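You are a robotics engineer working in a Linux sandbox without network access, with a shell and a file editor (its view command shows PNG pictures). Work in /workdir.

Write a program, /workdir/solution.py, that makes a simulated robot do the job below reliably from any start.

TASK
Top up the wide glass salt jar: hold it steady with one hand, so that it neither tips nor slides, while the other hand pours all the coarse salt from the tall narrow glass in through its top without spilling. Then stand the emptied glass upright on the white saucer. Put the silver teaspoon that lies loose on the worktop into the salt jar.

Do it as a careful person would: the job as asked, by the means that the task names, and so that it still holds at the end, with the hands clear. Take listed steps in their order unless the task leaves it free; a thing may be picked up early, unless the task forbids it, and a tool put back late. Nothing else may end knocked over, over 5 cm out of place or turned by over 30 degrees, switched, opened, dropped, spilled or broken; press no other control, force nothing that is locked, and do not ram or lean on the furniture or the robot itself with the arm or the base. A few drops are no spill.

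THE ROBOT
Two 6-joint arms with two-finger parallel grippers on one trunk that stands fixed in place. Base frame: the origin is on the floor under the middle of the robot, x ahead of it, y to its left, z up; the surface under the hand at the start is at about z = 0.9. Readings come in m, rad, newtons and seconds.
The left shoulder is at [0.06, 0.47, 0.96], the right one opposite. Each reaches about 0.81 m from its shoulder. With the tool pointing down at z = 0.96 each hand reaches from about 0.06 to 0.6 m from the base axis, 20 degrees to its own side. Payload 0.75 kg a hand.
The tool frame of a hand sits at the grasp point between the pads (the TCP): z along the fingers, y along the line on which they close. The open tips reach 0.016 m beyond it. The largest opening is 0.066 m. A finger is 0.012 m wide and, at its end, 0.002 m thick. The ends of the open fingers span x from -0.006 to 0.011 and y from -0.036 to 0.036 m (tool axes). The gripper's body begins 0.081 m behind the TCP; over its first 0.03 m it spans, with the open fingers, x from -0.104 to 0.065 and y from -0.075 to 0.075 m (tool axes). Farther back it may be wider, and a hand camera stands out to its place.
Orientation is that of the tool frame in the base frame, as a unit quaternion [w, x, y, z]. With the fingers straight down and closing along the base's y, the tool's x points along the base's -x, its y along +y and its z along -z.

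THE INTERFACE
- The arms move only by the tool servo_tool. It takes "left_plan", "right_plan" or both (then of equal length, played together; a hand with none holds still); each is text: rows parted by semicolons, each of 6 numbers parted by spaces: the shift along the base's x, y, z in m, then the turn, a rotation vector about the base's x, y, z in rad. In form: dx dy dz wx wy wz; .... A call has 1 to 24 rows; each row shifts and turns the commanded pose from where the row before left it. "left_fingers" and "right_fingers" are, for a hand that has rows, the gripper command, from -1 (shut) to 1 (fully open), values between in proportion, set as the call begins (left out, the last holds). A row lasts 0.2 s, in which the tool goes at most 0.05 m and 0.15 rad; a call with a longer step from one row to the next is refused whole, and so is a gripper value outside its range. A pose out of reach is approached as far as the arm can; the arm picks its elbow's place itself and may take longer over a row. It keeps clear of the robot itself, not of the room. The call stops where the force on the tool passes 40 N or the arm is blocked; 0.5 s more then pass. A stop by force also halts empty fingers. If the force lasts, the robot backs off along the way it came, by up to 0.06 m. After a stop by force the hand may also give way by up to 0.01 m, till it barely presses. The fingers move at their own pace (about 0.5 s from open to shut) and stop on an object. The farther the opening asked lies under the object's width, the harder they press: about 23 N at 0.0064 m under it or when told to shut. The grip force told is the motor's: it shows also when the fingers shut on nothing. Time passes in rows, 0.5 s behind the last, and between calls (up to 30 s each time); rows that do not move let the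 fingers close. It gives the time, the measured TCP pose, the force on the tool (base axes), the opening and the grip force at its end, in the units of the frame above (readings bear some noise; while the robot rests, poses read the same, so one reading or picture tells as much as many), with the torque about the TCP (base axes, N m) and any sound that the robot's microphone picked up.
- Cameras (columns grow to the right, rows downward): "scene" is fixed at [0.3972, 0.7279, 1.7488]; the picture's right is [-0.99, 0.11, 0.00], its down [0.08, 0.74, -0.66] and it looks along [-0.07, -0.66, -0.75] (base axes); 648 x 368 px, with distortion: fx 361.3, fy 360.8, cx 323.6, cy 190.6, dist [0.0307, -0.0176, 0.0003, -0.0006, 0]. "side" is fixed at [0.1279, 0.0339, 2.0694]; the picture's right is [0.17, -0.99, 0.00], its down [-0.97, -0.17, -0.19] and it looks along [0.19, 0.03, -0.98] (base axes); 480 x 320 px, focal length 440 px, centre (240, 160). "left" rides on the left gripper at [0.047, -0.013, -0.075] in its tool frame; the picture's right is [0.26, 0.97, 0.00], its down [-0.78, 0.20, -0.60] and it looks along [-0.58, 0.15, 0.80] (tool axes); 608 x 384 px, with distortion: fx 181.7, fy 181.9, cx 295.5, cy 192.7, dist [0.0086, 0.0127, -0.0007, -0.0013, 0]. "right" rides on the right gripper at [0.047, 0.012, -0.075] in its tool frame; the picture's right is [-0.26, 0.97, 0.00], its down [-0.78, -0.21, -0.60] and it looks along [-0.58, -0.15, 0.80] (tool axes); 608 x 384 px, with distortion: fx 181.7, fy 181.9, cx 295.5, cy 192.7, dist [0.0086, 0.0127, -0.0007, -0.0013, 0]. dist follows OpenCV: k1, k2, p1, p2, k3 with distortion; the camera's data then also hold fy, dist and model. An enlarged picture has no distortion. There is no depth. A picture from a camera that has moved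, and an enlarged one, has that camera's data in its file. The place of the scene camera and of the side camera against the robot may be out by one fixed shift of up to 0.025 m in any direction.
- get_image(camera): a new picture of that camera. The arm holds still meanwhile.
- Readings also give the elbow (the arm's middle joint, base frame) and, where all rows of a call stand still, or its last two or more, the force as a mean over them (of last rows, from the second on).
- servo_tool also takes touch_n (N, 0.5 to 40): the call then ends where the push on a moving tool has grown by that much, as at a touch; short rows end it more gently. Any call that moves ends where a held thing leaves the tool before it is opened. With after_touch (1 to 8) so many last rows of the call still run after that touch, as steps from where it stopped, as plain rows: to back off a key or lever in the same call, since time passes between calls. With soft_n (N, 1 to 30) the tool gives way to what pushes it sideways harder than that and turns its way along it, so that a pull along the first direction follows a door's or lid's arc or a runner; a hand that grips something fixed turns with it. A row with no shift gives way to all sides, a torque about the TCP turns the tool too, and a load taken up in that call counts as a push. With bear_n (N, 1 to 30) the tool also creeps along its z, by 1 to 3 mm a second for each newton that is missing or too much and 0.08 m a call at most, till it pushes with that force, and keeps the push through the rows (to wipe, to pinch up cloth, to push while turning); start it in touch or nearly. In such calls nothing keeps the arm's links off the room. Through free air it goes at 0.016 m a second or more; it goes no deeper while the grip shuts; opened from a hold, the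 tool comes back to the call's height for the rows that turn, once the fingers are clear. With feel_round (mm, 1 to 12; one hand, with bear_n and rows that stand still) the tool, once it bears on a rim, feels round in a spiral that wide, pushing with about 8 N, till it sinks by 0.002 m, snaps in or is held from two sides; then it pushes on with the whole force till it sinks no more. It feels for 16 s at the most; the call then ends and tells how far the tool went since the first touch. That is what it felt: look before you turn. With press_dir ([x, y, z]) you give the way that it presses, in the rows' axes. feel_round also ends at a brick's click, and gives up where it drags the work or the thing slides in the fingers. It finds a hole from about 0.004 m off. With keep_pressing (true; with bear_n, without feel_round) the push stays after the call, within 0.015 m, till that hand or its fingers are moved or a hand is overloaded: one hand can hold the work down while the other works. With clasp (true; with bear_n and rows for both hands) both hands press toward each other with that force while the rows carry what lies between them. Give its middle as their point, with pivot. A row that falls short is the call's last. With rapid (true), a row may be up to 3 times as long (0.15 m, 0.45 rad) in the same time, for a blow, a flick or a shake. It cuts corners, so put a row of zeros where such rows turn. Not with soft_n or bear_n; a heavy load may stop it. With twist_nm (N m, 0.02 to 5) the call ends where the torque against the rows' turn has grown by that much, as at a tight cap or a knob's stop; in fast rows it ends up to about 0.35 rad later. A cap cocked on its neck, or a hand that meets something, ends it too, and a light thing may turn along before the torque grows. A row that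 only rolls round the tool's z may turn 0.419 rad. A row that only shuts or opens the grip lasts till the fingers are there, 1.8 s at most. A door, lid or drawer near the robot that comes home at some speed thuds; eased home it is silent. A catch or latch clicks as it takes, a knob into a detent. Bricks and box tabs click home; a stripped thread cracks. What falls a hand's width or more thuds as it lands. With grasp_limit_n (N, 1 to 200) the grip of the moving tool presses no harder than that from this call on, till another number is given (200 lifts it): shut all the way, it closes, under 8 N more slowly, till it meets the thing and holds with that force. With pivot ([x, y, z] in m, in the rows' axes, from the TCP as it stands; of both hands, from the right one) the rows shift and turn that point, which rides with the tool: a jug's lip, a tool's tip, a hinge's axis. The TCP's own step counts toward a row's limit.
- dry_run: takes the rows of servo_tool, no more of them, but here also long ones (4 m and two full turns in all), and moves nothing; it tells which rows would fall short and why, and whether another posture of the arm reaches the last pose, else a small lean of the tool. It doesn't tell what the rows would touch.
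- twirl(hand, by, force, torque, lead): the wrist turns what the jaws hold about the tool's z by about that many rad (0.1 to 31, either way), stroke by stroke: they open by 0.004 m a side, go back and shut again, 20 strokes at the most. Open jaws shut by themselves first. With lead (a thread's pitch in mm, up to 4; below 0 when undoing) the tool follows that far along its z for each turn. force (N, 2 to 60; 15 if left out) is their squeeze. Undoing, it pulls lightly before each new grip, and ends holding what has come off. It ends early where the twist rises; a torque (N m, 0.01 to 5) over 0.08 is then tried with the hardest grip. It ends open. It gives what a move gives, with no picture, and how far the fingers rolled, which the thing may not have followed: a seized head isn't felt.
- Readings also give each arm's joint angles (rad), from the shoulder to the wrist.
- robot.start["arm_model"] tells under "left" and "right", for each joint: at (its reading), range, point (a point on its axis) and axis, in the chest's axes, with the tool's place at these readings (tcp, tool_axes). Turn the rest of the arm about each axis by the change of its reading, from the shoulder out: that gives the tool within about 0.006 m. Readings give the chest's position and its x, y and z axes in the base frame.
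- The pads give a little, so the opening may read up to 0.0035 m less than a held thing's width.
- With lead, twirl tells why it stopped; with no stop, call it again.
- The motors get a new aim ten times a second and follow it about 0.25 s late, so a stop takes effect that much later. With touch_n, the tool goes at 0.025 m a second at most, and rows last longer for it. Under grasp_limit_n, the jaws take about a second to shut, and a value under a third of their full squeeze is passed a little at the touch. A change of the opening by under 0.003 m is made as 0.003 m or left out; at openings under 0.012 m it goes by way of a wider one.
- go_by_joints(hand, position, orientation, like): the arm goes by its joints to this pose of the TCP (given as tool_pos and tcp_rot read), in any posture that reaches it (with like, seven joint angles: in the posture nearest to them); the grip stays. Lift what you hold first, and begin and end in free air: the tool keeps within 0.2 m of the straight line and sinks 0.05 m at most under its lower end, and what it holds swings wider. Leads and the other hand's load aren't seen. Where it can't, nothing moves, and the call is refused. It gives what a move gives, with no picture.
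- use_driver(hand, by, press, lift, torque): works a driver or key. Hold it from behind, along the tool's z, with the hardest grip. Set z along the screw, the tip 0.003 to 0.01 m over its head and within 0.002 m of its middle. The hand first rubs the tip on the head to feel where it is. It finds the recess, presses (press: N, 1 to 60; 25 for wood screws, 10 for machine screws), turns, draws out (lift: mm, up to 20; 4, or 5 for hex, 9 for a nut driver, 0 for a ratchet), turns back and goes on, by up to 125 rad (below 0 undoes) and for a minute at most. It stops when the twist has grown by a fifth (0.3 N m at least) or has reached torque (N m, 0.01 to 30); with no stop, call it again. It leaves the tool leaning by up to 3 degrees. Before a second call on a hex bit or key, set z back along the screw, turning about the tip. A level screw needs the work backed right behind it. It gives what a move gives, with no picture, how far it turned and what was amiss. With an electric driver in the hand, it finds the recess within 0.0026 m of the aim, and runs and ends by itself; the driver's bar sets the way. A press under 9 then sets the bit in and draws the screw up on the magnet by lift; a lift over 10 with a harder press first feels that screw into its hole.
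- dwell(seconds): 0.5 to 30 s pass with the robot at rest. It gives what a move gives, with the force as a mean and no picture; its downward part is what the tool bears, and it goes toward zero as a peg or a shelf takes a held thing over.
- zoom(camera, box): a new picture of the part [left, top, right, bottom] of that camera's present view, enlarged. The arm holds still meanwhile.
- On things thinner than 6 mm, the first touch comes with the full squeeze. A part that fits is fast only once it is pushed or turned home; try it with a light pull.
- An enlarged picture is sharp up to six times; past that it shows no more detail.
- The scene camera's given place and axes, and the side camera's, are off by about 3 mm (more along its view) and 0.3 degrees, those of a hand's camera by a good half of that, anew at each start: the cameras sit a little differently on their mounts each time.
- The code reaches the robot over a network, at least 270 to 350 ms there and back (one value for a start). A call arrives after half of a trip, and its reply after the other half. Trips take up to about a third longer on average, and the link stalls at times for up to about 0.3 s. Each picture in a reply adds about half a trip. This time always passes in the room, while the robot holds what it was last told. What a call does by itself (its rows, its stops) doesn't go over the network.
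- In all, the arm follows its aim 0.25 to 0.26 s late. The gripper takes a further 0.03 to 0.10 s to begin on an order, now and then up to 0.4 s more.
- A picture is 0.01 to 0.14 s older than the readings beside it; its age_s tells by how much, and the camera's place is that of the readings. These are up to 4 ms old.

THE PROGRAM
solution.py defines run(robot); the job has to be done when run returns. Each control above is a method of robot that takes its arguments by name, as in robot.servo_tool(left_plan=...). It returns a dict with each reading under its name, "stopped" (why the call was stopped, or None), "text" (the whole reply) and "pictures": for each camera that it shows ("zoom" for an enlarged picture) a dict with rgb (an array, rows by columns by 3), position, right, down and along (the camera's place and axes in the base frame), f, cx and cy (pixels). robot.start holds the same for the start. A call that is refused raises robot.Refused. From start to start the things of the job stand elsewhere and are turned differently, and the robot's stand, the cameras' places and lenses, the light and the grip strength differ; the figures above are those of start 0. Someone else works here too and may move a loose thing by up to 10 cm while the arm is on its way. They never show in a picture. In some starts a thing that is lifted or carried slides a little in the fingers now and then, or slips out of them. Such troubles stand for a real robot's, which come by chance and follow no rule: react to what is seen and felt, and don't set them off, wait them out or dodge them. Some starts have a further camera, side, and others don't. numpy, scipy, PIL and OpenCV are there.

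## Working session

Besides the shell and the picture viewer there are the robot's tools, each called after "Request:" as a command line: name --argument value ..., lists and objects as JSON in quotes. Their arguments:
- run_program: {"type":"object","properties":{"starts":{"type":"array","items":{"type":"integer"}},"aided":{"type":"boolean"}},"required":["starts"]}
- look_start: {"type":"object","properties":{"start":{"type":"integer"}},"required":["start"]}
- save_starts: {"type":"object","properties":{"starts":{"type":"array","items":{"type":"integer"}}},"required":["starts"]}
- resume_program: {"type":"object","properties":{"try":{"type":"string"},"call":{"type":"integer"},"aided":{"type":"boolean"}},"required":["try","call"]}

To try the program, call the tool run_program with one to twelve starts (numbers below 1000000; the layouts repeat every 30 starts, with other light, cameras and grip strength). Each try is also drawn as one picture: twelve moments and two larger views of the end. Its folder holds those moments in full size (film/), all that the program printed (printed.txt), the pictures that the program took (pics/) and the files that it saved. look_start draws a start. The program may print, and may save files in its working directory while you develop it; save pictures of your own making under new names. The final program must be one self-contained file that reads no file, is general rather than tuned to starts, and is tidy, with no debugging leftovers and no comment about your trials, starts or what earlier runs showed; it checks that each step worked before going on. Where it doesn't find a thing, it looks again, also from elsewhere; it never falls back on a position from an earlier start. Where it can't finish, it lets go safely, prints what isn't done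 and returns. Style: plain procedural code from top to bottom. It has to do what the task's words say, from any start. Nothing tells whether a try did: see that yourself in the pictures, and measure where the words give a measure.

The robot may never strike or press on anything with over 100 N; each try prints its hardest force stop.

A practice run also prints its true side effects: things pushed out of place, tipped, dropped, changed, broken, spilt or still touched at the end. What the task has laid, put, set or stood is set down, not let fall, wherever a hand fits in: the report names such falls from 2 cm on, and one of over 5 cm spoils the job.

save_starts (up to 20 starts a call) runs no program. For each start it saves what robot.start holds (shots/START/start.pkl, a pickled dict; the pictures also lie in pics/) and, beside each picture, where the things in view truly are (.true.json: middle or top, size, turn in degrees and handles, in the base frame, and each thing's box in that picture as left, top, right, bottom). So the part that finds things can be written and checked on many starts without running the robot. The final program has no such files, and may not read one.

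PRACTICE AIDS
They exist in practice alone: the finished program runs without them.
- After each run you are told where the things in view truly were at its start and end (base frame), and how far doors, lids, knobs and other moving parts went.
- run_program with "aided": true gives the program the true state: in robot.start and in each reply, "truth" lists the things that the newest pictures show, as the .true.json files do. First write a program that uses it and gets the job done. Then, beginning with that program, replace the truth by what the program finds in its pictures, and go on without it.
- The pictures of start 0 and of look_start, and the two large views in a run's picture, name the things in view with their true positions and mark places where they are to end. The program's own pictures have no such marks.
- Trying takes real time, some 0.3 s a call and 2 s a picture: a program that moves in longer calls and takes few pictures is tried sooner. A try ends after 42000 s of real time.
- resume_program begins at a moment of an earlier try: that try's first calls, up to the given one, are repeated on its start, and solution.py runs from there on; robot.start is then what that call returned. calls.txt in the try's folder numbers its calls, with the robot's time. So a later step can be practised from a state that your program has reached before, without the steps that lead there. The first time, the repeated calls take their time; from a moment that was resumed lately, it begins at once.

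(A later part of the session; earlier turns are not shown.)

```bash
cd /workdir && ls && wc -l parts/* && cat parts/10_head* parts/20_kin* parts/30_cam* parts/40_cal*
```

```text
build.sh
dev
dump.py
montage.py
parts
pics
runs
shots
solution.py
start0
v
   16 parts/10_head.py
   80 parts/20_kin.py
   75 parts/30_cam.py
  119 parts/40_cal.py
  144 parts/50_room.py
  171 parts/55_move.py
  160 parts/60_plan.py
   71 parts/65_spoon.py
  136 parts/70_see.py
  122 parts/75_survey.py
  230 parts/80_job.py
  160 parts/85_spoonjob.py
 1484 total
"""Top up the salt jar, stand the emptied glass on the saucer, put the teaspoon into the jar.

Lengths are in metres and angles in radians, in the robot's base frame.  A pose is a pair
(position, axes).  The dict `world` holds all that the program has found out so far.
"""
import cv2
import numpy as np
from scipy import ndimage
from scipy.spatial import cKDTree
from scipy.spatial.transform import Rotation

TOP = 0.9                                   # height of the worktop
HANDS = ("left", "right")
UP = np.array([0.0, 0.0, 1.0])
DEG = np.pi / 180


# ---------------------------------------------------------------- arm geometry

def about(axis, angle):
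    """Rotation matrices about the coordinate axis 0, 1 or 2."""
    angle = np.asarray(angle, float)
    i, j = (axis + 1) % 3, (axis + 2) % 3
    turn = np.zeros(angle.shape + (3, 3))
    turn[..., axis, axis] = 1
    turn[..., i, i] = turn[..., j, j] = np.cos(angle)
    turn[..., j, i] = np.sin(angle)
    turn[..., i, j] = -np.sin(angle)
    return turn


def from_rotvec(vector):
    return Rotation.from_rotvec(vector).as_matrix()


def to_rotvec(turn):
    return Rotation.from_matrix(turn).as_rotvec()


def heading_vector(angle):
    return np.stack([np.cos(angle), np.sin(angle), np.zeros_like(angle)], -1)


def combinations(*choices):
    """One row for each way of taking a value from every list."""
    return np.stack(np.meshgrid(*choices), -1).reshape(-1, len(choices))


def tool_axes(heading, pitch, roll=0.0):
    """Axes of a tool that points along `heading`, `pitch` below the level."""
    return about(2, heading) @ about(1, np.pi / 2 + pitch) @ about(2, roll)


def read_arm(start, hand):
    """Link lengths, joint senses and ranges of one arm, from the robot's own model."""
    model = start["arm_model"][hand]
    used = [i for i, (low, high) in enumerate(model["range"]) if high > low]
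    point = np.array(model["point"])[used] + start["chest position"]
    tcp = np.array(model["tcp"]) + start["chest position"]
    upper, fore = point[2] - point[1], point[4] - point[2]
    sense = np.ones(6)
    sense[[0, 3, 5]] = np.sign(model["axis"][0][2])
    return {"used": used, "sense": sense, "shoulder": point[1],
            "upper": np.linalg.norm(upper), "fore": np.linalg.norm(fore),
            "hand": np.linalg.norm(tcp - point[4]),
            "bend": np.arctan2(upper[0], upper[2]) - model["at"][1],
            "range": np.sort(np.array(model["range"])[used] * sense[:, None], axis=1)}


def forward(arm, joints):
    """Elbow, wrist, TCP and tool axes at these joint angles."""
    waist, shoulder, elbow, fore_roll, wrist_bend, roll = np.moveaxis(joints, -1, 0)
    base = about(2, waist)
    elbow_at = arm["shoulder"] + arm["upper"] * (base @ about(1, shoulder + arm["bend"]))[..., 2]
    forearm = base @ about(1, shoulder + elbow)
    wrist_at = elbow_at + arm["fore"] * forearm[..., 2]
    axes = forearm @ about(2, fore_roll) @ about(1, wrist_bend) @ about(2, roll)
    return elbow_at, wrist_at, wrist_at + arm["hand"] * axes[..., 2], axes


def inverse(arm, position, axes):
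    """Joint angles (elbow up) for these poses; NaN where one is out of reach."""
    wrist = position - arm["hand"] * axes[..., 2] - arm["shoulder"]
    upper, fore = arm["upper"], arm["fore"]
    span = np.linalg.norm(wrist, axis=-1)
    span = np.where((span < upper + fore) & (span > 0.05), span, np.nan)
    waist = np.arctan2(wrist[..., 1], wrist[..., 0])
    lean = np.arccos(wrist[..., 2] / span)
    shoulder = lean - np.arccos((upper**2 + span**2 - fore**2) / (2 * upper * span)) - arm["bend"]
    forearm = lean + np.arccos((fore**2 + span**2 - upper**2) / (2 * fore * span))
    rest = np.swapaxes(about(2, waist) @ about(1, forearm), -1, -2) @ axes
    return np.stack([waist, shoulder, forearm - shoulder,
                     np.arctan2(rest[..., 1, 2], rest[..., 0, 2]),
                     np.arccos(np.clip(rest[..., 2, 2], -1, 1)),
                     np.arctan2(rest[..., 2, 1], -rest[..., 2, 0])], -1)


# ---------------------------------------------------------------- cameras

# The calibration is one vector: for each arm its joints' offsets, for each camera the error
# of its mount (shift, turn), and the shift that the fixed cameras have in common.
OFFSETS = {"left": slice(0, 6), "right": slice(6, 12)}
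MOUNTS = {"left": slice(12, 18), "right": slice(18, 24), "scene": slice(24, 30), "side": slice(30, 36)}
COMMON_SHIFT = slice(36, 39)
CALIBRATION_SPREAD = np.r_[np.tile([0.01, 0.01, 0.01, 0.035, 0.035, 0.045], 2),
                           np.tile([0.002] * 3 + [0.003] * 3, 2),
                           np.tile([0.004] * 3 + [0.006] * 3, 2), [0.012] * 3]
GREENNESS = np.array([-0.7, 1, -0.3], np.float32)


def make_shot(world, camera, picture):
    """A picture with its camera's data and the robot's posture at that time."""
    left, _, right = np.linalg.svd(np.array([picture[k] for k in ("right", "down", "along")]).T)
    rgb = np.asarray(picture["rgb"], np.float32)
    return {"camera": camera, "light": np.log(rgb.mean(-1) + 12), "green": np.log(rgb + 30) @ GREENNESS,
            "place": np.array(picture["position"], float), "axes": left @ right,
            "focal": np.array([picture["f"], picture.get("fy", picture["f"])]),
            "centre": np.array([picture["cx"], picture["cy"]]) - 0.5,
            "dist": np.array(picture.get("dist", np.zeros(5)), float),
            "joints": dict(world["joints"]), "opening": dict(world["opening"])}


def camera_pose(world, shot, calibration=None):
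    """Where the camera of a shot truly was."""
    calibration = world["calibration"] if calibration is None else calibration
    camera = shot["camera"]
    shift, turn = np.split(calibration[MOUNTS[camera]], 2)
    if camera not in HANDS:
        return shot["place"] + shift + calibration[COMMON_SHIFT], from_rotvec(turn) @ shot["axes"]
    joints = shot["joints"][camera]
    _, _, tcp, axes = forward(world["arm"][camera], np.array([joints, joints + calibration[OFFSETS[camera]]]))
    return (tcp[1] + axes[1] @ (axes[0].T @ (shot["place"] - tcp[0]) + shift),
            axes[1] @ from_rotvec(turn) @ axes[0].T @ shot["axes"])


def to_pixels(shot, pose, points):
    """Pixels of points; far outside the picture for those behind or beside the camera."""
    local = (points - pose[0]) @ pose[1]
    ahead = np.hypot(local[..., 0], local[..., 1]) < 2.3 * local[..., 2]
    depth = np.where(ahead, local[..., 2], 1.0)
    x, y = local[..., 0] / depth, local[..., 1] / depth
    if shot["dist"].any():
        k1, k2, p1, p2, k3 = shot["dist"]
        r2 = x * x + y * y
        scale = 1 + r2 * (k1 + r2 * (k2 + r2 * k3))
        x, y = (x * scale + 2 * p1 * x * y + p2 * (r2 + 2 * x * x),
                y * scale + 2 * p2 * x * y + p1 * (r2 + 2 * y * y))
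    pixels = np.stack([x, y], -1) * shot["focal"] + shot["centre"]
    return np.where(ahead[..., None], pixels, -1e4).astype(np.float32)


def pixel_rays(shot, pixels):
    """Unit rays through pixels, in the camera's axes."""
    flat = cv2.undistortPoints(((pixels - shot["centre"]) / shot["focal"]).reshape(-1, 1, 2), np.eye(3), shot["dist"])
    rays = np.concatenate([flat.reshape(pixels.shape), np.ones(pixels.shape[:-1] + (1,))], -1)
    return rays / np.linalg.norm(rays, axis=-1, keepdims=True)


def sample(image, pixels):
    """The image's values at these pixels; 0 outside it."""
    flat = pixels.reshape(-1, 2)
    rows = np.pad(flat, ((0, -len(flat) % 1024), (0, 0))).reshape(-1, 1024, 2)
    values = cv2.remap(image, rows, None, cv2.INTER_LINEAR)
    return values.reshape((-1,) + image.shape[2:])[:len(flat)].reshape(pixels.shape[:-1] + image.shape[2:])


def on_level(pose, rays, height=TOP):
    """Where rays, given in the camera's axes, meet a level plane."""
    along = rays @ pose[1].T
    return pose[0] + along * ((height - pose[0][2]) / along[..., 2:])


# ---------------------------------------------------------------- calibration by the worktop's speckle

CELL = 0.00125                              # one cell of a plan view of the worktop
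PLAN = np.stack(np.meshgrid(np.arange(0.14, 0.82, CELL), np.arange(-0.62, 0.68, CELL), [TOP],
                            indexing="ij"), -1)[:, :, 0].astype(np.float32)
PATCH = 18                                  # half the side of a matched patch, in cells


def blur_within(image, mask, sigma):
    weight = mask.astype(np.float32)
    return cv2.GaussianBlur(image * weight, (0, 0), sigma) / (cv2.GaussianBlur(weight, (0, 0), sigma) + 1e-4)


def plan_view(world, shot):
    """The bare worktop's speckle in a shot, seen from above, and how coarsely each cell is seen."""
    pose = camera_pose(world, shot)
    pixels = to_pixels(shot, pose, PLAN)
    rays = PLAN - pose[0].astype(np.float32)
    coarse = (rays @ pose[1][:, 2]) * np.linalg.norm(rays, axis=-1) / (shot["focal"][0] * (pose[0][2] - TOP))
    seen = (sample(open_view(world, shot), pixels) > 0.99) & (coarse < 0.006)
    if not seen.any():
        return np.zeros(seen.shape, np.float32), np.full(seen.shape, np.inf)
    light = sample(shot["light"], pixels)
    middle = seen & (np.abs(PLAN[..., 0] - 0.47) < 0.2) & (np.abs(PLAN[..., 1]) < 0.45)
    level = np.percentile(light[middle if middle.any() else seen], 40)
    smooth = blur_within(light, seen, 1.0)
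    speckle = smooth - blur_within(light, seen, 6.0)
    foreign = seen & ((smooth > level + 0.85) | (smooth < level - 0.7) | (np.abs(speckle) > 0.55))
    bare = seen & (cv2.dilate(foreign.astype(np.uint8), np.ones((7, 7), np.uint8)) == 0)
    speckle = np.clip(smooth - blur_within(light, bare, 6.0), -0.2, 0.3) * bare
    return speckle, np.where(bare, coarse, np.inf)


def worktop_map(world, camera):
    """The plan views of a fixed camera's survey shots, joined."""
    speckle, finest = np.zeros(PLAN.shape[:2], np.float32), np.full(PLAN.shape[:2], np.inf)
    for shot in world["survey"][camera]:
        view, coarse = plan_view(world, shot)
        better = coarse < finest
        speckle[better], finest[better] = view[better], coarse[better]
    pose = camera_pose(world, shot)
    return {"shot": shot, "pose": pose, "speckle": speckle, "bare": np.isfinite(finest)}


def match_patches(view, bare, chart, reach):
    """Worktop points of a plan view, and where the same speckle lies in a map."""
    cover = cv2.blur((bare & chart["bare"]).astype(np.float32), (2 * PATCH + 1,) * 2)
    wide = PATCH + reach
    usable = np.zeros(bare.shape, bool)
    usable[wide:-wide, wide:-wide] = cover[wide:-wide, wide:-wide] > 0.85
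    step = max(10, int(np.sqrt(usable.sum() / 120)))
    here, there = [], []
    for i, j in np.argwhere(usable[::step, ::step]) * step:
        fit = cv2.matchTemplate(chart["speckle"][i - wide:i + wide + 1, j - wide:j + wide + 1],
                                view[i - PATCH:i + PATCH + 1, j - PATCH:j + PATCH + 1], cv2.TM_CCOEFF_NORMED)
        _, best, _, (b, a) = cv2.minMaxLoc(fit)
        if best < 0.5 or min(a, b) == 0 or max(a, b) == 2 * reach:
            continue
        sides = np.array([fit[[a - 1, a + 1], b], fit[a, [b - 1, b + 1]]])
        bend = 2 * best - sides.sum(1)
        if bend.min() > 0.02:
            peak = np.array([a, b]) - reach + (sides[:, 1] - sides[:, 0]) / (2 * bend)
            here.append(PLAN[i, j])
            there.append(PLAN[i, j] + np.r_[CELL * peak, 0])
    here, there = np.array(here).reshape(-1, 3), np.array(there).reshape(-1, 3)
    apart = np.linalg.norm(here[:, None] - here, axis=-1)
    differ = np.linalg.norm((there - here)[:, None] - (there - here), axis=-1)
    agreed = ((apart < 0.1) & (differ < 0.002 + 0.1 * apart)).sum(1) > np.maximum(3, 0.5 * (apart < 0.1).sum(1))
    return here[agreed], there[agreed]


def link_to_maps(world, shot, reach):
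    """Tie a shot to the fixed cameras by the speckle that both show; return the number of ties."""
    view, coarse = plan_view(world, shot)
    pose = camera_pose(world, shot)
    shot["ties"] = []
    for camera, chart in world["maps"].items():
        if camera != shot["camera"]:
            here, there = match_patches(view, np.isfinite(coarse), chart, reach)
            if len(here) >= 6:
                shot["ties"].append(((here - pose[0]) @ pose[1], chart["shot"],
                                     (there - chart["pose"][0]) @ chart["pose"][1]))
    return sum(len(tie[0]) for tie in shot["ties"])


def tie_gaps(world, shot, calibration=None):
    """How far apart the two rays of each of a shot's ties meet the worktop."""
    pose = camera_pose(world, shot, calibration)
    return np.concatenate([np.zeros((0, 2))] + [
        (on_level(pose, rays) - on_level(camera_pose(world, other, calibration), other_rays))[:, :2]
        for rays, other, other_rays in shot["ties"]])


def fit_calibration(world):
    """The calibration under which all ties close best (reweighted Gauss-Newton steps)."""
    count = len(CALIBRATION_SPREAD)
    for tolerance in (0.02, 0.006, 0.002, 0.001):
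        now = world["calibration"]
        normal, slope = np.eye(count), now / CALIBRATION_SPREAD
        for shot in world["tied"]:
            gaps = tie_gaps(world, shot)
            weight = 20 / (len(gaps) + 20) / (1 + (gaps**2).sum(1) / tolerance**2) / 0.001**2
            change = np.array([(tie_gaps(world, shot, now + 0.01 * step) - gaps).ravel() / 0.01
                               for step in np.diag(CALIBRATION_SPREAD)])
            normal += (change * np.repeat(weight, 2)) @ change.T
            slope += (change * np.repeat(weight, 2)) @ gaps.ravel()
        world["calibration"] = now - np.linalg.solve(normal, slope) * CALIBRATION_SPREAD


def calibrate(world, shots, reaches):
    """Add shots to the calibration, matching them anew with ever smaller search ranges."""
    world["tied"] += shots
    for reach in reaches:
        world["maps"] = {camera: worktop_map(world, camera) for camera in world["survey"]}
        for shot in shots:
            link_to_maps(world, shot, reach)
        fit_calibration(world)
```

```bash
cd /workdir && cat parts/50_room* parts/55_move*
```

```text
# ---------------------------------------------------------------- room for the arms

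JAR_RADIUS, JAR_HEIGHT, JAR_WALL = 0.063, 0.119, 0.005
GLASS_RADIUS, GLASS_FOOT, GLASS_HEIGHT = 0.031, 0.026, 0.125
SAUCER_RADIUS, SAUCER_HEIGHT, SAUCER_WELL = 0.062, 0.014, 0.0065
SPOON_LENGTH = 0.135
OPEN = 0.066
CLUTTER_HEIGHT = 0.15                       # assumed at most for whatever else stands on the worktop
HEADROOM = 0.5                              # under the wall cupboards
STRETCHED = 0.8                             # with a straighter elbow the joints' friction reads as a large force
VOXEL = 0.01
SPACE = np.stack(np.meshgrid(np.arange(0.14, 0.82, VOXEL), np.arange(-0.62, 0.68, VOXEL),
                             TOP + np.arange(0.01, 0.3, VOXEL), indexing="ij"), -1)

# Standing things as tubes: inner radius, outer radius, height.
TUBES = {"jar": (JAR_RADIUS - JAR_WALL, JAR_RADIUS, JAR_HEIGHT), "glass": (0, GLASS_RADIUS, GLASS_HEIGHT),
         "saucer": (0, SAUCER_RADIUS, SAUCER_HEIGHT)}

# Bodies as balls (x, y, z, radius) in the tool's frame; a finger's y counts from its pad.
FINGER = np.array([[0.002, 0.003, 0.011, 0.005], [-0.005, 0.005, 0, 0.006], [0.007, 0.005, 0, 0.006],
                   [-0.010, 0.008, -0.015, 0.008], [0.009, 0.008, -0.015, 0.008],
                   [-0.014, 0.011, -0.030, 0.011], [0.009, 0.011, -0.030, 0.011],
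                   [-0.019, 0.014, -0.048, 0.014], [0.011, 0.014, -0.048, 0.014], [-0.005, 0.012, -0.068, 0.02]])
PALM = np.array([[-0.005, y, -0.088, 0.022] for y in np.linspace(-0.06, 0.06, 5)]
                + [[0.048, 0, -0.084, 0.021], [0.025, 0, -0.1, 0.02], [-0.01, 0, -0.116, 0.035],
                   [-0.055, 0, -0.12, 0.025], [-0.086, 0, -0.114, 0.032],
                   [0, 0, -0.155, 0.035], [0, 0, -0.2, 0.04]])
NO_LOAD = np.zeros((0, 4))


def carry_points(pose, points):
    """Points given in the frame of each pose, in the frame that the poses are given in."""
    return pose[0][..., None, :] + points @ np.swapaxes(pose[1], -1, -2)


def arm_balls(arm, joints, opening, load=NO_LOAD):
    """Centres and radii of the balls that make up an arm: first the fingers, then its load."""
    elbow, wrist, tcp, axes = forward(arm, joints)
    finger = FINGER + [0, opening / 2, 0, 0]
    rigid = np.vstack([finger, finger * [1, -1, 1, 1], load, PALM])
    links = [start[..., None, :] + np.linspace(0, 0.8, 5)[:, None] * (end - start)[..., None, :]
             for start, end in ((elbow, wrist), (elbow, arm["shoulder"]))]
    return (np.concatenate([carry_points((tcp, axes), rigid[:, :3])] + links, -2).astype(np.float32),
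            np.r_[rigid[:, 3], [0.045] * 10].astype(np.float32))


def open_view(world, shot):
    """Mask of the pixels of a shot that no arm hides."""
    rows, columns = shot["light"].shape
    grid = np.stack(np.meshgrid(np.arange(0, columns, 4), np.arange(0, rows, 4)), -1).astype(np.float32) + 1.5
    rays = pixel_rays(shot, grid)
    place, axes = camera_pose(world, shot)
    hidden = np.zeros(grid.shape[:2], bool)
    for hand in HANDS:
        joints = shot["joints"][hand] + world["calibration"][OFFSETS[hand]]
        centres, radii = arm_balls(world["arm"][hand], joints, shot["opening"][hand])
        if hand == shot["camera"]:
            centres, radii = centres[:2 * len(FINGER)], radii[:2 * len(FINGER)] + 0.001
        else:
            radii = radii + 0.012
        local = (centres - place) @ axes
        hidden |= (rays @ local.T > np.sqrt(np.maximum((local**2).sum(1) - radii**2, 0))).any(-1)
    mask = cv2.resize((~hidden).astype(np.float32), (columns, rows), interpolation=cv2.INTER_LINEAR)
    return np.pad(mask[2:-2, 2:-2], 2)


def clutter_distances(occupied):
    occupied = occupied & (SPACE[..., 2] < TOP + CLUTTER_HEIGHT) & (SPACE[..., 0] > 0.28)
    return (ndimage.distance_transform_edt(~occupied) * VOXEL).astype(np.float32)


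def map_clutter(world, shots):
    """Whatever else stands about: the space through which no shot sees bare worktop or a thing of the job."""
    occupied = np.ones(SPACE.shape[:3], bool)
    for shot in shots:
        eye = camera_pose(world, shot)[0]
        known = (np.isfinite(plan_view(world, shot)[1]) | (PLAN[..., 0] < 0.3)).astype(np.uint8)
        for name, (thing, _) in world["things"].items():
            _, radius, top = TUBES.get(name, (0, SPOON_LENGTH / 2, 0))
            for height in np.linspace(0, top, 8):
                spread = (eye[2] - TOP) / (eye[2] - TOP - height)
                centre = (eye + spread * (thing - eye) - PLAN[0, 0])[1::-1] / CELL
                cv2.circle(known, np.rint(centre).astype(int), int((spread * radius + 0.015) / CELL), 1, -1)
        known = cv2.morphologyEx(known, cv2.MORPH_CLOSE, np.ones((11, 11), np.uint8))
        landing = eye + (SPACE - eye) * (eye[2] - TOP) / np.maximum(eye[2] - SPACE[..., 2:], 1e-3)
        occupied &= sample(known, ((landing - PLAN[0, 0])[..., 1::-1] / CELL).astype(np.float32)) == 0
    world["clutter"] = clutter_distances(occupied)


def ball_gaps(centres, others, other_radii):
    """Distance from each centre to the nearest of some other balls."""
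    gaps = np.full(centres.shape[:-1], np.inf, np.float32)
    for radius in np.unique(other_radii):
        nearest = cKDTree(others[..., other_radii == radius, :].reshape(-1, 3))
        gaps = np.minimum(gaps, nearest.query(centres, distance_upper_bound=0.15)[0] - radius)
    return gaps


def clearance(world, hand, joints, opening, load=NO_LOAD, touching=(), other=None):
    """Least gap between an arm and the room.  Fingers and load may come near what is named in `touching`.

    The other arm counts where it is now, unless `other` gives its balls.
    """
    centres, radii = arm_balls(world["arm"][hand], joints, opening, load)
    x, y, height = centres[..., 0], centres[..., 1], centres[..., 2] - TOP
    voxels = np.clip(np.rint((centres - SPACE[0, 0, 0]) / VOXEL), 0, np.array(SPACE.shape[:3]) - 1).astype(int)
    gaps = {"worktop": height,
            "cupboards": np.maximum(HEADROOM - height, 0.5 - x),
            "clutter": world["clutter"][voxels[..., 0], voxels[..., 1], voxels[..., 2]]}
    for name, (inner, outer, top) in TUBES.items():
        if name in world["things"]:
            foot = world["things"][name][0]
            apart = np.hypot(x - foot[0], y - foot[1])
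            gaps[name] = np.hypot(np.maximum(np.maximum(apart - outer, inner - apart), 0),
                                  np.maximum(centres[..., 2] - foot[2] - top, 0))
    if other is None:
        twin = HANDS[1 - HANDS.index(hand)]
        other = arm_balls(world["arm"][twin], true_joints(world, twin), world["opening"][twin], world["load"][twin])
    gaps["arm"] = ball_gaps(centres, *other) - 0.008
    for name in touching:
        if name in gaps:
            gaps[name][..., :2 * len(FINGER) + len(load)] = 1
    return (np.min(list(gaps.values()), 0) - radii).min(-1)


def strain(world, hand, joints):
    """Cost of postures: below 1 while well away from joint limits, full stretch and a straight wrist."""
    arm = world["arm"][hand]
    spare = np.minimum(joints - arm["range"][:, 0], arm["range"][:, 1] - joints).min(-1)
    flexed = joints[..., 2] - arm["bend"]
    return (np.exp((0.18 - spare) / 0.04) + np.exp((0.38 - flexed) / 0.07) + 4 * np.maximum(STRETCHED - flexed, 0)
            + np.exp((0.3 - joints[..., 4]) / 0.06))


def effort(world, hand, joints, opening, margin=0.008, **details):
    """Cost of postures from strain and from gaps narrower than `margin`; large where out of reach."""
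    cost = np.full(joints.shape[:-1], 1e4)
    fair = strain(world, hand, joints) < 1e3
    if fair.any():
        tight = (margin - clearance(world, hand, joints[fair], opening, **details)) / (0.5 * margin)
        cost[fair] = strain(world, hand, joints[fair]) + np.where(tight < 3, np.exp(np.minimum(tight, 3)), 7 * tight)
    return cost


# ---------------------------------------------------------------- moving

FRICTION = np.array([0.003, 0.014, 0.011, 0.003, 0.005, 0.003])    # how far each joint trails its aim
SAG = np.array([0, -0.007, -0.007, 0, 0, 0])                       # and how far its weight pulls it off


def take_readings(world, reply):
    for hand in HANDS:
        arm = world["arm"][hand]
        world["joints"][hand] = np.array(reply[hand + "_joint angles"])[arm["used"]] * arm["sense"]
        world["opening"][hand] = reply[hand + "_opening"]


def true_joints(world, hand):
    return world["joints"][hand] + world["calibration"][OFFSETS[hand]]


def tool_pose(world, hand):
    return forward(world["arm"][hand], true_joints(world, hand))[2:]


def steps_between(arm, joints):
    """Shift and turn of the tool from each posture to the next."""
    _, _, tcp, axes = forward(arm, joints)
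    return np.hstack([np.diff(tcp, axis=0), to_rotvec(axes[1:] @ np.swapaxes(axes[:-1], -1, -2))])


def rows_needed(steps):
    return np.maximum(np.linalg.norm(steps[:, :3], axis=1) / 0.045, np.linalg.norm(steps[:, 3:], axis=1) / 0.14)


def play_rows(robot, world, hand, rows, **options):
    """Send rows to the servo, in as many calls as it takes; False if one was cut short."""
    for part in np.array_split(rows, -(-len(rows) // 24)):
        plan = "; ".join(" ".join(f"{value:.6f}" for value in row) for row in part)
        reply = robot.servo_tool(**{hand + "_plan": plan}, **options)
        take_readings(world, reply)
        world["stop"] = reply["stopped"] or ""
        if world["stop"] or "out of reach" in reply["text"]:
            world["aim"][hand] = world["joints"][hand]
            return False
    return True


def aim_along(robot, world, hand, aims):
    """Take the joints' aim through these values; False if the arm was stopped."""
    steps = steps_between(world["arm"][hand], np.vstack([world["aim"][hand], aims]))
    parts = np.maximum(np.ceil(rows_needed(steps)), 1).astype(int)
    world["aim"][hand] = aims[-1]
    return play_rows(robot, world, hand, np.repeat(steps / parts[:, None], parts, axis=0))


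def lead_through(robot, world, hand, path, pace, boldness):
    """Move through postures, as they are read, leading each joint by a share of its friction."""
    length = np.maximum(rows_needed(steps_between(world["arm"][hand], path)), np.abs(np.diff(path, axis=0)).max(1) / 0.2)
    along = np.r_[0, np.cumsum(length + 1e-6)]
    count = int(np.ceil(along[-1] / pace)) + 2
    speeds = np.minimum(np.minimum(np.arange(count), np.arange(count)[::-1]) + 1, 3)
    marks = np.r_[0, np.cumsum(speeds)] * along[-1] / speeds.sum()
    path = np.array([np.interp(marks, along, joint) for joint in path.T]).T
    aims, lead, sag = [], world["aim"][hand] - path[0], world["sag"][hand]
    low, high = sag - boldness * FRICTION, sag + boldness * FRICTION
    for before, after in zip(path, path[1:]):
        lead = np.clip(lead + 6 * (after - before), np.minimum(lead, low), np.maximum(lead, high))
        aims.append(after + lead)
    if not aim_along(robot, world, hand, aims + aims[-1:]):
        return False
    led = (np.abs(lead - sag) > 0.99 * FRICTION) & (np.abs(path[-1] - path[0]) > 0.01)
    learnt = aims[-1] - world["joints"][hand] - FRICTION * np.sign(lead - sag)
    world["sag"][hand] = np.where(led, np.clip(learnt, SAG - 0.025, SAG + 0.025), sag)
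    return True


def unbroken(path):
    """Whether all postures of a path are in reach, with no flip of the wrist between them."""
    return np.abs(np.diff(path, axis=-2)).max((-1, -2)) < 1.1


def follow(robot, world, hand, path, pace=0.7, boldness=1.0):
    """Move through a list of true postures; False if that can't be done or the arm was stopped.

    A stretched arm that is stopped by force goes on more slowly, since friction alone can cause that.
    """
    path = np.vstack([true_joints(world, hand), path]) - world["calibration"][OFFSETS[hand]]
    for slowing in (1, 0.6, 0.4, 0.4):
        if unbroken(path) and lead_through(robot, world, hand, path, slowing * pace, boldness):
            return True
        now = world["joints"][hand]
        if not unbroken(path) or "force" not in world["stop"] or now[2] - world["arm"][hand]["bend"] > STRETCHED:
            break
        detours = np.linalg.norm(path[:-1] - now, axis=1) + np.linalg.norm(path[1:] - now, axis=1)
        path = np.vstack([now, path[1 + (detours - np.linalg.norm(np.diff(path, axis=0), axis=1)).argmin():]])
    return False


def settle(robot, world, hand, pose, within):
    """Take out what is left between the tool and a pose close by."""
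    for boldness in (0.4, 0.6, 0.8):
        if np.linalg.norm(tool_pose(world, hand)[0] - pose[0]) < within:
            break
        if not follow(robot, world, hand, inverse(world["arm"][hand], *pose), boldness=boldness):
            return False
    return True


def relax(robot, world, hand):
    """Take the lead off the joints, so that the arm rests where it is and does not creep."""
    return aim_along(robot, world, hand, [world["joints"][hand] + world["sag"][hand]])


def go_straight(robot, world, hand, pose, pace=0.35, within=np.inf):
    """Move the tool in a straight line; False if that is out of reach or the arm was stopped."""
    position, axes = tool_pose(world, hand)
    share = np.linspace(0, 1, 13)[1:, None]
    path = inverse(world["arm"][hand], position + share * (pose[0] - position),
                   from_rotvec(share * to_rotvec(pose[1] @ axes.T)) @ axes)
    return follow(robot, world, hand, path, pace) and settle(robot, world, hand, pose, within)


def raised(pose, height):
    return pose[0] + height * UP, pose[1]


def sink_to_touch(robot, world, hand, depth, step=0.002):
    """Sink in small steps till the hand no longer follows; False if nothing was met."""
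    arm, start, least = world["arm"][hand], tool_pose(world, hand)[0][2], 0
    for sunk in np.arange(step, depth + 2 * step, step):
        aim = inverse(arm, *raised(forward(arm, world["aim"][hand])[2:], -step))
        if not (unbroken([world["aim"][hand], aim]) and aim_along(robot, world, hand, [aim])):
            return False
        lag = sunk - (start - tool_pose(world, hand)[0][2])
        least = min(least, lag)
        if lag - least > 0.0025:
            return True
    return False


def set_fingers(robot, world, hand, opening, force=200):
    options = {hand + "_fingers": float(np.clip(2 * opening / OPEN - 1, -1, 1)), "grasp_limit_n": force}
    play_rows(robot, world, hand, np.zeros((1, 6)), **options)
    return world["opening"][hand]


def find_route(world, hand, start, goal, postures, spread, **details):
    """A smooth and clear path between two settings, which `postures` turns into joint angles; or None."""
    share = np.linspace(0, 1, 26)[:, None]
    blend = np.hstack([(1 - share)**3, 3 * share * (1 - share)**2, 3 * share**2 * (1 - share), share**3])
    best = np.array([start, (2 * start + goal) / 3, (start + 2 * goal) / 3, goal])
    random = np.random.default_rng(0)
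    for scale in (1, 1, 0.6, 0.3, 0.15):
        curves = best + (scale * spread * random.normal(size=(60, 4, len(start))) * np.linspace(0, 1, 60)[:, None, None]
                         * np.array([0, 1, 1, 0])[:, None])
        paths = postures(blend @ curves)
        cost = effort(world, hand, paths, world["opening"][hand], 0.02, load=world["load"][hand], **details)
        steps = np.nan_to_num(np.linalg.norm(np.diff(paths, axis=1) * [1, 1, 1, 0.4, 0.4, 0.3], axis=-1), nan=1)
        total = (steps * (1 + cost[:, 1:] + cost[:, :-1])).sum(1) + 1e3 * (steps > 0.3).sum(1)
        best, path, worst = curves[total.argmin()], paths[total.argmin()], cost[total.argmin()]
    if total.min() < 1e3 and worst.max() < max(6, 1.2 * worst[[0, -1]].max()):
        return path


def travel(robot, world, hand, pose):
    """Take a hand to a pose by any clear way; False if there is none or the arm was stopped."""
    joints = inverse(world["arm"][hand], *pose)
    if not np.isfinite(joints).all():
        return False
    path = find_route(world, hand, true_joints(world, hand), joints, lambda settings: settings,
                      np.array([0.3, 0.5, 0.5, 0.3, 0.5, 0.2]))
    return path is not None and follow(robot, world, hand, path)
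```

```bash
cd /workdir && cat parts/60_plan* parts/65_spoon*
```

```text
# ---------------------------------------------------------------- planning the pour

SIDE_GRASPS = ((12 * DEG, 0.067), (18 * DEG, 0.057), (24 * DEG, 0.051))     # the tool's pitch and height
GRASP_AHEAD = 0.004                         # the glass's axis lies this far beyond the TCP
STAND_OFF = 0.08                            # a hand pauses this far before what it takes
RIM_OPENING = 0.034
PINCH_RADIUS = 0.0565                       # fingers that shut here leave the jar in its place
HEADINGS = np.arange(-90, 150, 7.5) * DEG
NOBODY = (np.full((1, 3), 9.0), np.zeros(1))

# The pour: tilt of the glass, its lip's distance before the jar's axis and height over the jar's rim.
POUR = np.array([[1, 0.095, 0.032], [20, 0.078, 0.047], [40, 0.05, 0.056], [55, 0.033, 0.053], [70, 0.027, 0.042],
                 [85, 0.025, 0.03], [100, 0.024, 0.02], [115, 0.022, 0.016], [130, 0.02, 0.018],
                 [141, 0.016, 0.024], [151, 0.01, 0.03]]) * [DEG, 1, 1]


def side_grip(pitch, height):
    """Pose of the glass's foot in the frame of a tool that has taken it from the side."""
    axes = tool_axes(0.0, pitch)
    return -height * axes[2] + [0, 0, GRASP_AHEAD], axes.T


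def glass_balls(grip):
    rings = [np.c_[(radius - size) * heading_vector(np.arange(count) * 2 * np.pi / count) + height * UP, [size] * count]
             for radius, height, size, count in ((GLASS_FOOT, 0.006, 0.008, 6), (0.028, 0.035, 0.028, 1),
                                                 (0.029, 0.07, 0.029, 1), (0.03, 0.096, 0.03, 1),
                                                 (GLASS_RADIUS, 0.119, 0.008, 8))]
    balls = np.vstack(rings)
    return np.c_[carry_points(grip, balls[:, :3]), balls[:, 3]]


def tool_for(grip, place, axes):
    """The tool pose that brings a gripped thing to this pose."""
    tool = axes @ grip[1].T
    return place - tool @ grip[0], tool


def backed_off(pose, distance):
    distance = np.asarray(distance)[..., None]
    position = pose[0] - distance * pose[1][..., 2]
    return position, np.broadcast_to(pose[1], position.shape + (3,))


def pour_poses(jar, heading, side, dip, short):
    """Poses of the glass as it rolls to one side about an axis that dips below `heading`.

    With `short` the lip keeps to the hand's side of the jar, which saves reach.
    """
    tilt, back, rise = POUR.T[:, :, None]
    roll = side * np.arccos((np.cos(tilt[:, 0]) - np.sin(dip)**2) / np.cos(dip)**2)
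    axes = about(2, heading) @ about(1, dip) @ about(0, roll) @ about(1, -dip)
    mouth = axes[..., 2]
    toward = mouth * [1, 1, 0] / np.sin(tilt)
    inward = toward + short[..., None] * heading_vector(heading)
    lip = jar - back * inward / np.linalg.norm(inward, axis=-1, keepdims=True) + (JAR_HEIGHT + rise) * UP
    return lip - GLASS_RADIUS * (np.cos(tilt) * toward - np.sin(tilt) * UP) - GLASS_HEIGHT * mouth, axes


def posture_distance(one, other):
    return np.nan_to_num((((one - other) * [1, 1, 1, 0.6, 0.5, 0.3])**2).sum(-1), nan=1e4)


def without(world, name):
    return {**world, "things": {key: thing for key, thing in world["things"].items() if key != name}}


def side_approaches(world, grip, foot):
    """Cost and posture, for each of HEADINGS, of the open right hand round a glass that stands at `foot`."""
    pose = tool_for(grip, foot, about(2, HEADINGS))
    joints = inverse(world["arm"]["right"], *backed_off(pose, np.linspace(0, STAND_OFF, 4)[:, None]))
    cost = effort(without(world, "glass"), "right", joints, OPEN, other=NOBODY).max(0)
    return cost + 3 * posture_distance(joints[0], joints[-1]), joints[0]


def pour_options(world, grip, other=NOBODY):
    """Ways to pour with this grip, with their cost, the later way to the saucer included."""
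    ways = combinations(HEADINGS, [-1, 1], np.array([-8, 0, 7, 13]) * DEG, [0, 1])
    poses = pour_poses(world["things"]["jar"][0], *ways.T[:, :, None])
    joints = inverse(world["arm"]["right"], *tool_for(grip, *poses))
    cost = effort(without(world, "glass"), "right", joints, 2 * GLASS_FOOT, load=glass_balls(grip), other=other).max(1)
    cost += posture_distance(joints[:, 1:], joints[:, :-1]).sum(1) + 0.7 * ways[:, 3] + 1e4 * ~unbroken(joints)
    standing, at_saucer = side_approaches(world, grip, world["things"]["saucer"][0] + SAUCER_WELL * UP)
    cost += (standing + 0.2 * posture_distance(joints[:, :1], at_saucer)).min(1)
    return ways, joints, cost


def off_rim(pose, share=1):
    """The pose from which the hand comes down on the jar's rim, or a share of the way to it."""
    return pose[0] + share * 0.027 * (UP - pose[1][..., 2]), pose[1]


def rim_holds(world):
    """Left-hand poses that pinch the jar's rim: azimuth on the rim, pose, and the way in as postures."""
    azimuth, sense, pitch, roll = combinations(np.arange(24) * 15 * DEG, [-1, 1],
                                               np.array([35, 45, 60, 75, 90]) * DEG, [0, np.pi]).T
    heading = azimuth + sense * np.pi / 2
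    position = (world["things"]["jar"][0] + (JAR_HEIGHT - 0.004) * UP + PINCH_RADIUS * heading_vector(azimuth)
                + 0.008 * np.cos(pitch)[:, None] * heading_vector(heading))
    axes = tool_axes(heading, pitch, roll)
    joints = inverse(world["arm"]["left"], *off_rim((position, axes), np.array([0, 0.5, 1])[:, None, None]))
    cost = effort(world, "left", joints, 0.03, touching=["jar"], other=NOBODY).max(0) + np.cos(pitch)**2
    good = cost < 10
    return position[good], axes[good], joints[:, good], cost[good]


def choose_pour(world, options):
    """Of several ways to pour, the best one that leaves room for a hand on the rim."""
    position, axes, joints, hold_cost = rim_holds(world)
    centres, radii = arm_balls(world["arm"]["left"], joints[0], 0.01)
    best = None
    for option in sorted(options, key=lambda option: option["cost"])[:60]:
        if option["cost"] > 30 or not len(position):
            break
        swept = arm_balls(world["arm"]["right"], option["postures"], OPEN, glass_balls(option["grip"]))
        gap = (ball_gaps(centres, *swept) - radii).min(-1)
        cost = option["cost"] + hold_cost + np.exp((0.02 - gap) / 0.008)
        if cost.min() < (best["cost"] if best else 30):
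            best = {**option, "cost": cost.min(), "hold": (position[cost.argmin()], axes[cost.argmin()])}
    return best


def plan_hold(world):
    """The best pour with the glass as it is gripped, together with a hold of the jar; or None."""
    grip, now = world["grip"]["right"], true_joints(world, "right")
    return choose_pour(world, [{"cost": cost + 0.3 * posture_distance(joints[0], now), "grip": grip, "postures": joints}
                               for _, joints, cost in zip(*pour_options(world, grip))])


def plan_grasp(world):
    """The best grasp of the glass that also allows a pour and a hold of the jar; or None."""
    options = []
    for pitch, height in SIDE_GRASPS:
        grip = side_grip(pitch, height)
        taking, at_glass = side_approaches(world, grip, world["things"]["glass"][0])
        for _, joints, cost in zip(*pour_options(world, grip)):
            total = cost + taking + 0.3 * posture_distance(joints[0], at_glass) - 5 * (pitch - 24 * DEG)
            options.append({"cost": total.min(), "grip": grip, "heading": HEADINGS[total.argmin()], "postures": joints})
    return choose_pour(world, options)


def plan_regrasp(world):
    """The best grasp of the emptied glass with which it can be stood on the saucer; or None."""
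    options = []
    for pitch, height in SIDE_GRASPS:
        grip = side_grip(pitch, height)
        taking, _ = side_approaches(world, grip, world["things"]["glass"][0])
        placing, _ = side_approaches(world, grip, world["things"]["saucer"][0] + SAUCER_WELL * UP)
        options.append({"cost": taking.min() + placing.min(), "grip": grip, "heading": HEADINGS[taking.argmin()]})
    return min((option for option in options if option["cost"] < 30), key=lambda option: option["cost"], default=None)


def plan_pour(world, stage=None):
    """The best way to pour and its postures; or None.  With `stage`, one that goes on from the present posture."""
    ways, joints, cost = pour_options(world, world["grip"]["right"], None)
    apart = posture_distance(joints[:, stage or 0], true_joints(world, "right"))
    cost += 0.3 * apart if stage is None else np.where(apart < 0.1, 30 * apart, 1e4)
    if cost.min() < 40:
        return ways[cost.argmin()], joints[cost.argmin()]


# ---------------------------------------------------------------- planning the spoon's way

SPOON_OPENING = 0.03
AWKWARD = 20                                # a way into the jar that costs more calls for another grip
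SALT_LEVEL = 0.02                           # the salt in the jar reaches at least this high
SPOON = np.array([[x, 0, 0.005, 0.006] for x in np.linspace(-0.062, 0.02, 9)]
                 + [[0.036, 0, 0.005, 0.011], [0.047, 0, 0.005, 0.014], [0.057, 0, 0.005, 0.011]])


def spoon_grip(along, pitch, roll):
    """Pose of the spoon in the frame of a tool that pinches it, `along` from its middle, with the tips on the worktop."""
    axes = tool_axes(0.0, pitch, roll)
    tips = np.array([[-0.006, 0, 0.016], [0.011, 0, 0.016]]) @ axes.T
    position = np.array([along - tips[tips[:, 2].argmin(), 0], 0, -tips[:, 2].min()])
    return -position @ axes, axes.T


def spoon_balls(grip):
    return np.c_[carry_points(grip, SPOON[:, :3]), SPOON[:, 3]]


def spoon_in_jar(jar, floor, heading, slope, twist):
    """Poses of the spoon with its bowl's tip on a level inside the jar, close to the wall."""
    axes = about(2, heading) @ about(1, slope) @ about(0, twist)
    tip = jar + 0.04 * heading_vector(heading) + floor[:, None] * UP
    return tip - axes @ [SPOON_LENGTH / 2, 0, 0.004], axes


def best_way_in(world, grip):
    """The best way to lay the gripped spoon on the salt: its cost, and the tool's pose over the jar and in it."""
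    floor, heading, slope, twist = combinations(SALT_LEVEL + np.array([0, 0.012, 0.03]), np.arange(24) * 15 * DEG,
                                                np.array([35, 45, 55, 65]) * DEG, np.arange(-2, 3) * 20 * DEG).T
    position, axes = tool_for(grip, *spoon_in_jar(world["things"]["jar"][0], floor, heading, slope, twist))
    line = position + np.linspace(0, JAR_HEIGHT + 0.025 - floor, 5)[..., None] * UP
    cost = effort(world, "left", inverse(world["arm"]["left"], line, axes), 0.02, load=spoon_balls(grip)).max(0)
    cost += 4 * (slope - 35 * DEG) + twist**2 + 200 * (floor - SALT_LEVEL)
    best = cost.argmin()
    return cost[best], (line[-1, best], axes[best]), (position[best], axes[best])


def spoon_approaches(world, grip, pose, margin=0.008):
    """Cost of the left hand's way down to a spoon that lies at each pose."""
    position, axes = tool_for(grip, *pose)
    joints = inverse(world["arm"]["left"], position + np.array([0, 0.03, 0.06])[:, None, None] * UP, axes)
    return effort(world, "left", joints, SPOON_OPENING, margin, touching=["worktop"]).max(0)


def plan_spoon(world):
    """The best grip on the spoon, if possible one with which it can be laid into the jar; or None."""
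    options = []
    for along, pitch, roll in combinations([-0.045, -0.025, 0], np.arange(45, 136, 15) * DEG, [0, np.pi]):
        grip = spoon_grip(along, pitch, roll)
        cost = spoon_approaches(world, grip, world["things"]["spoon"])[0]
        options.append((cost + np.cos(pitch)**2 + 20 * along + 1, grip))
    options = sorted((option for option in options if option[0] < 15), key=lambda option: option[0])[:20]
    totals = [cost + min(best_way_in(world, grip)[0], AWKWARD) for cost, grip in options]
    return options[int(np.argmin(totals))][1] if options else None


def plan_spoon_rest(world):
    """The tool pose that lays the gripped spoon down in the open, where it is easy to take again."""
    spots = standing(combinations(np.arange(0.34, 0.55, 0.04), np.arange(0, 0.41, 0.04), np.arange(12) * 30 * DEG))
    grip = world["grip"]["left"]
    position, axes = tool_for(grip, *spots)
    cost = spoon_approaches(world, grip, spots) + spoon_approaches(world, spoon_grip(-0.045, 75 * DEG, 0), spots, 0.03)
    cost += 5 * np.linalg.norm(position - tool_pose(world, "left")[0], axis=1)
    for name in set(TUBES) & set(world["things"]):
        cost += 1e3 * (np.linalg.norm(spots[0] - world["things"][name][0], axis=1) < TUBES[name][1] + 0.1)
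    return position[cost.argmin()], axes[cost.argmin()]
```

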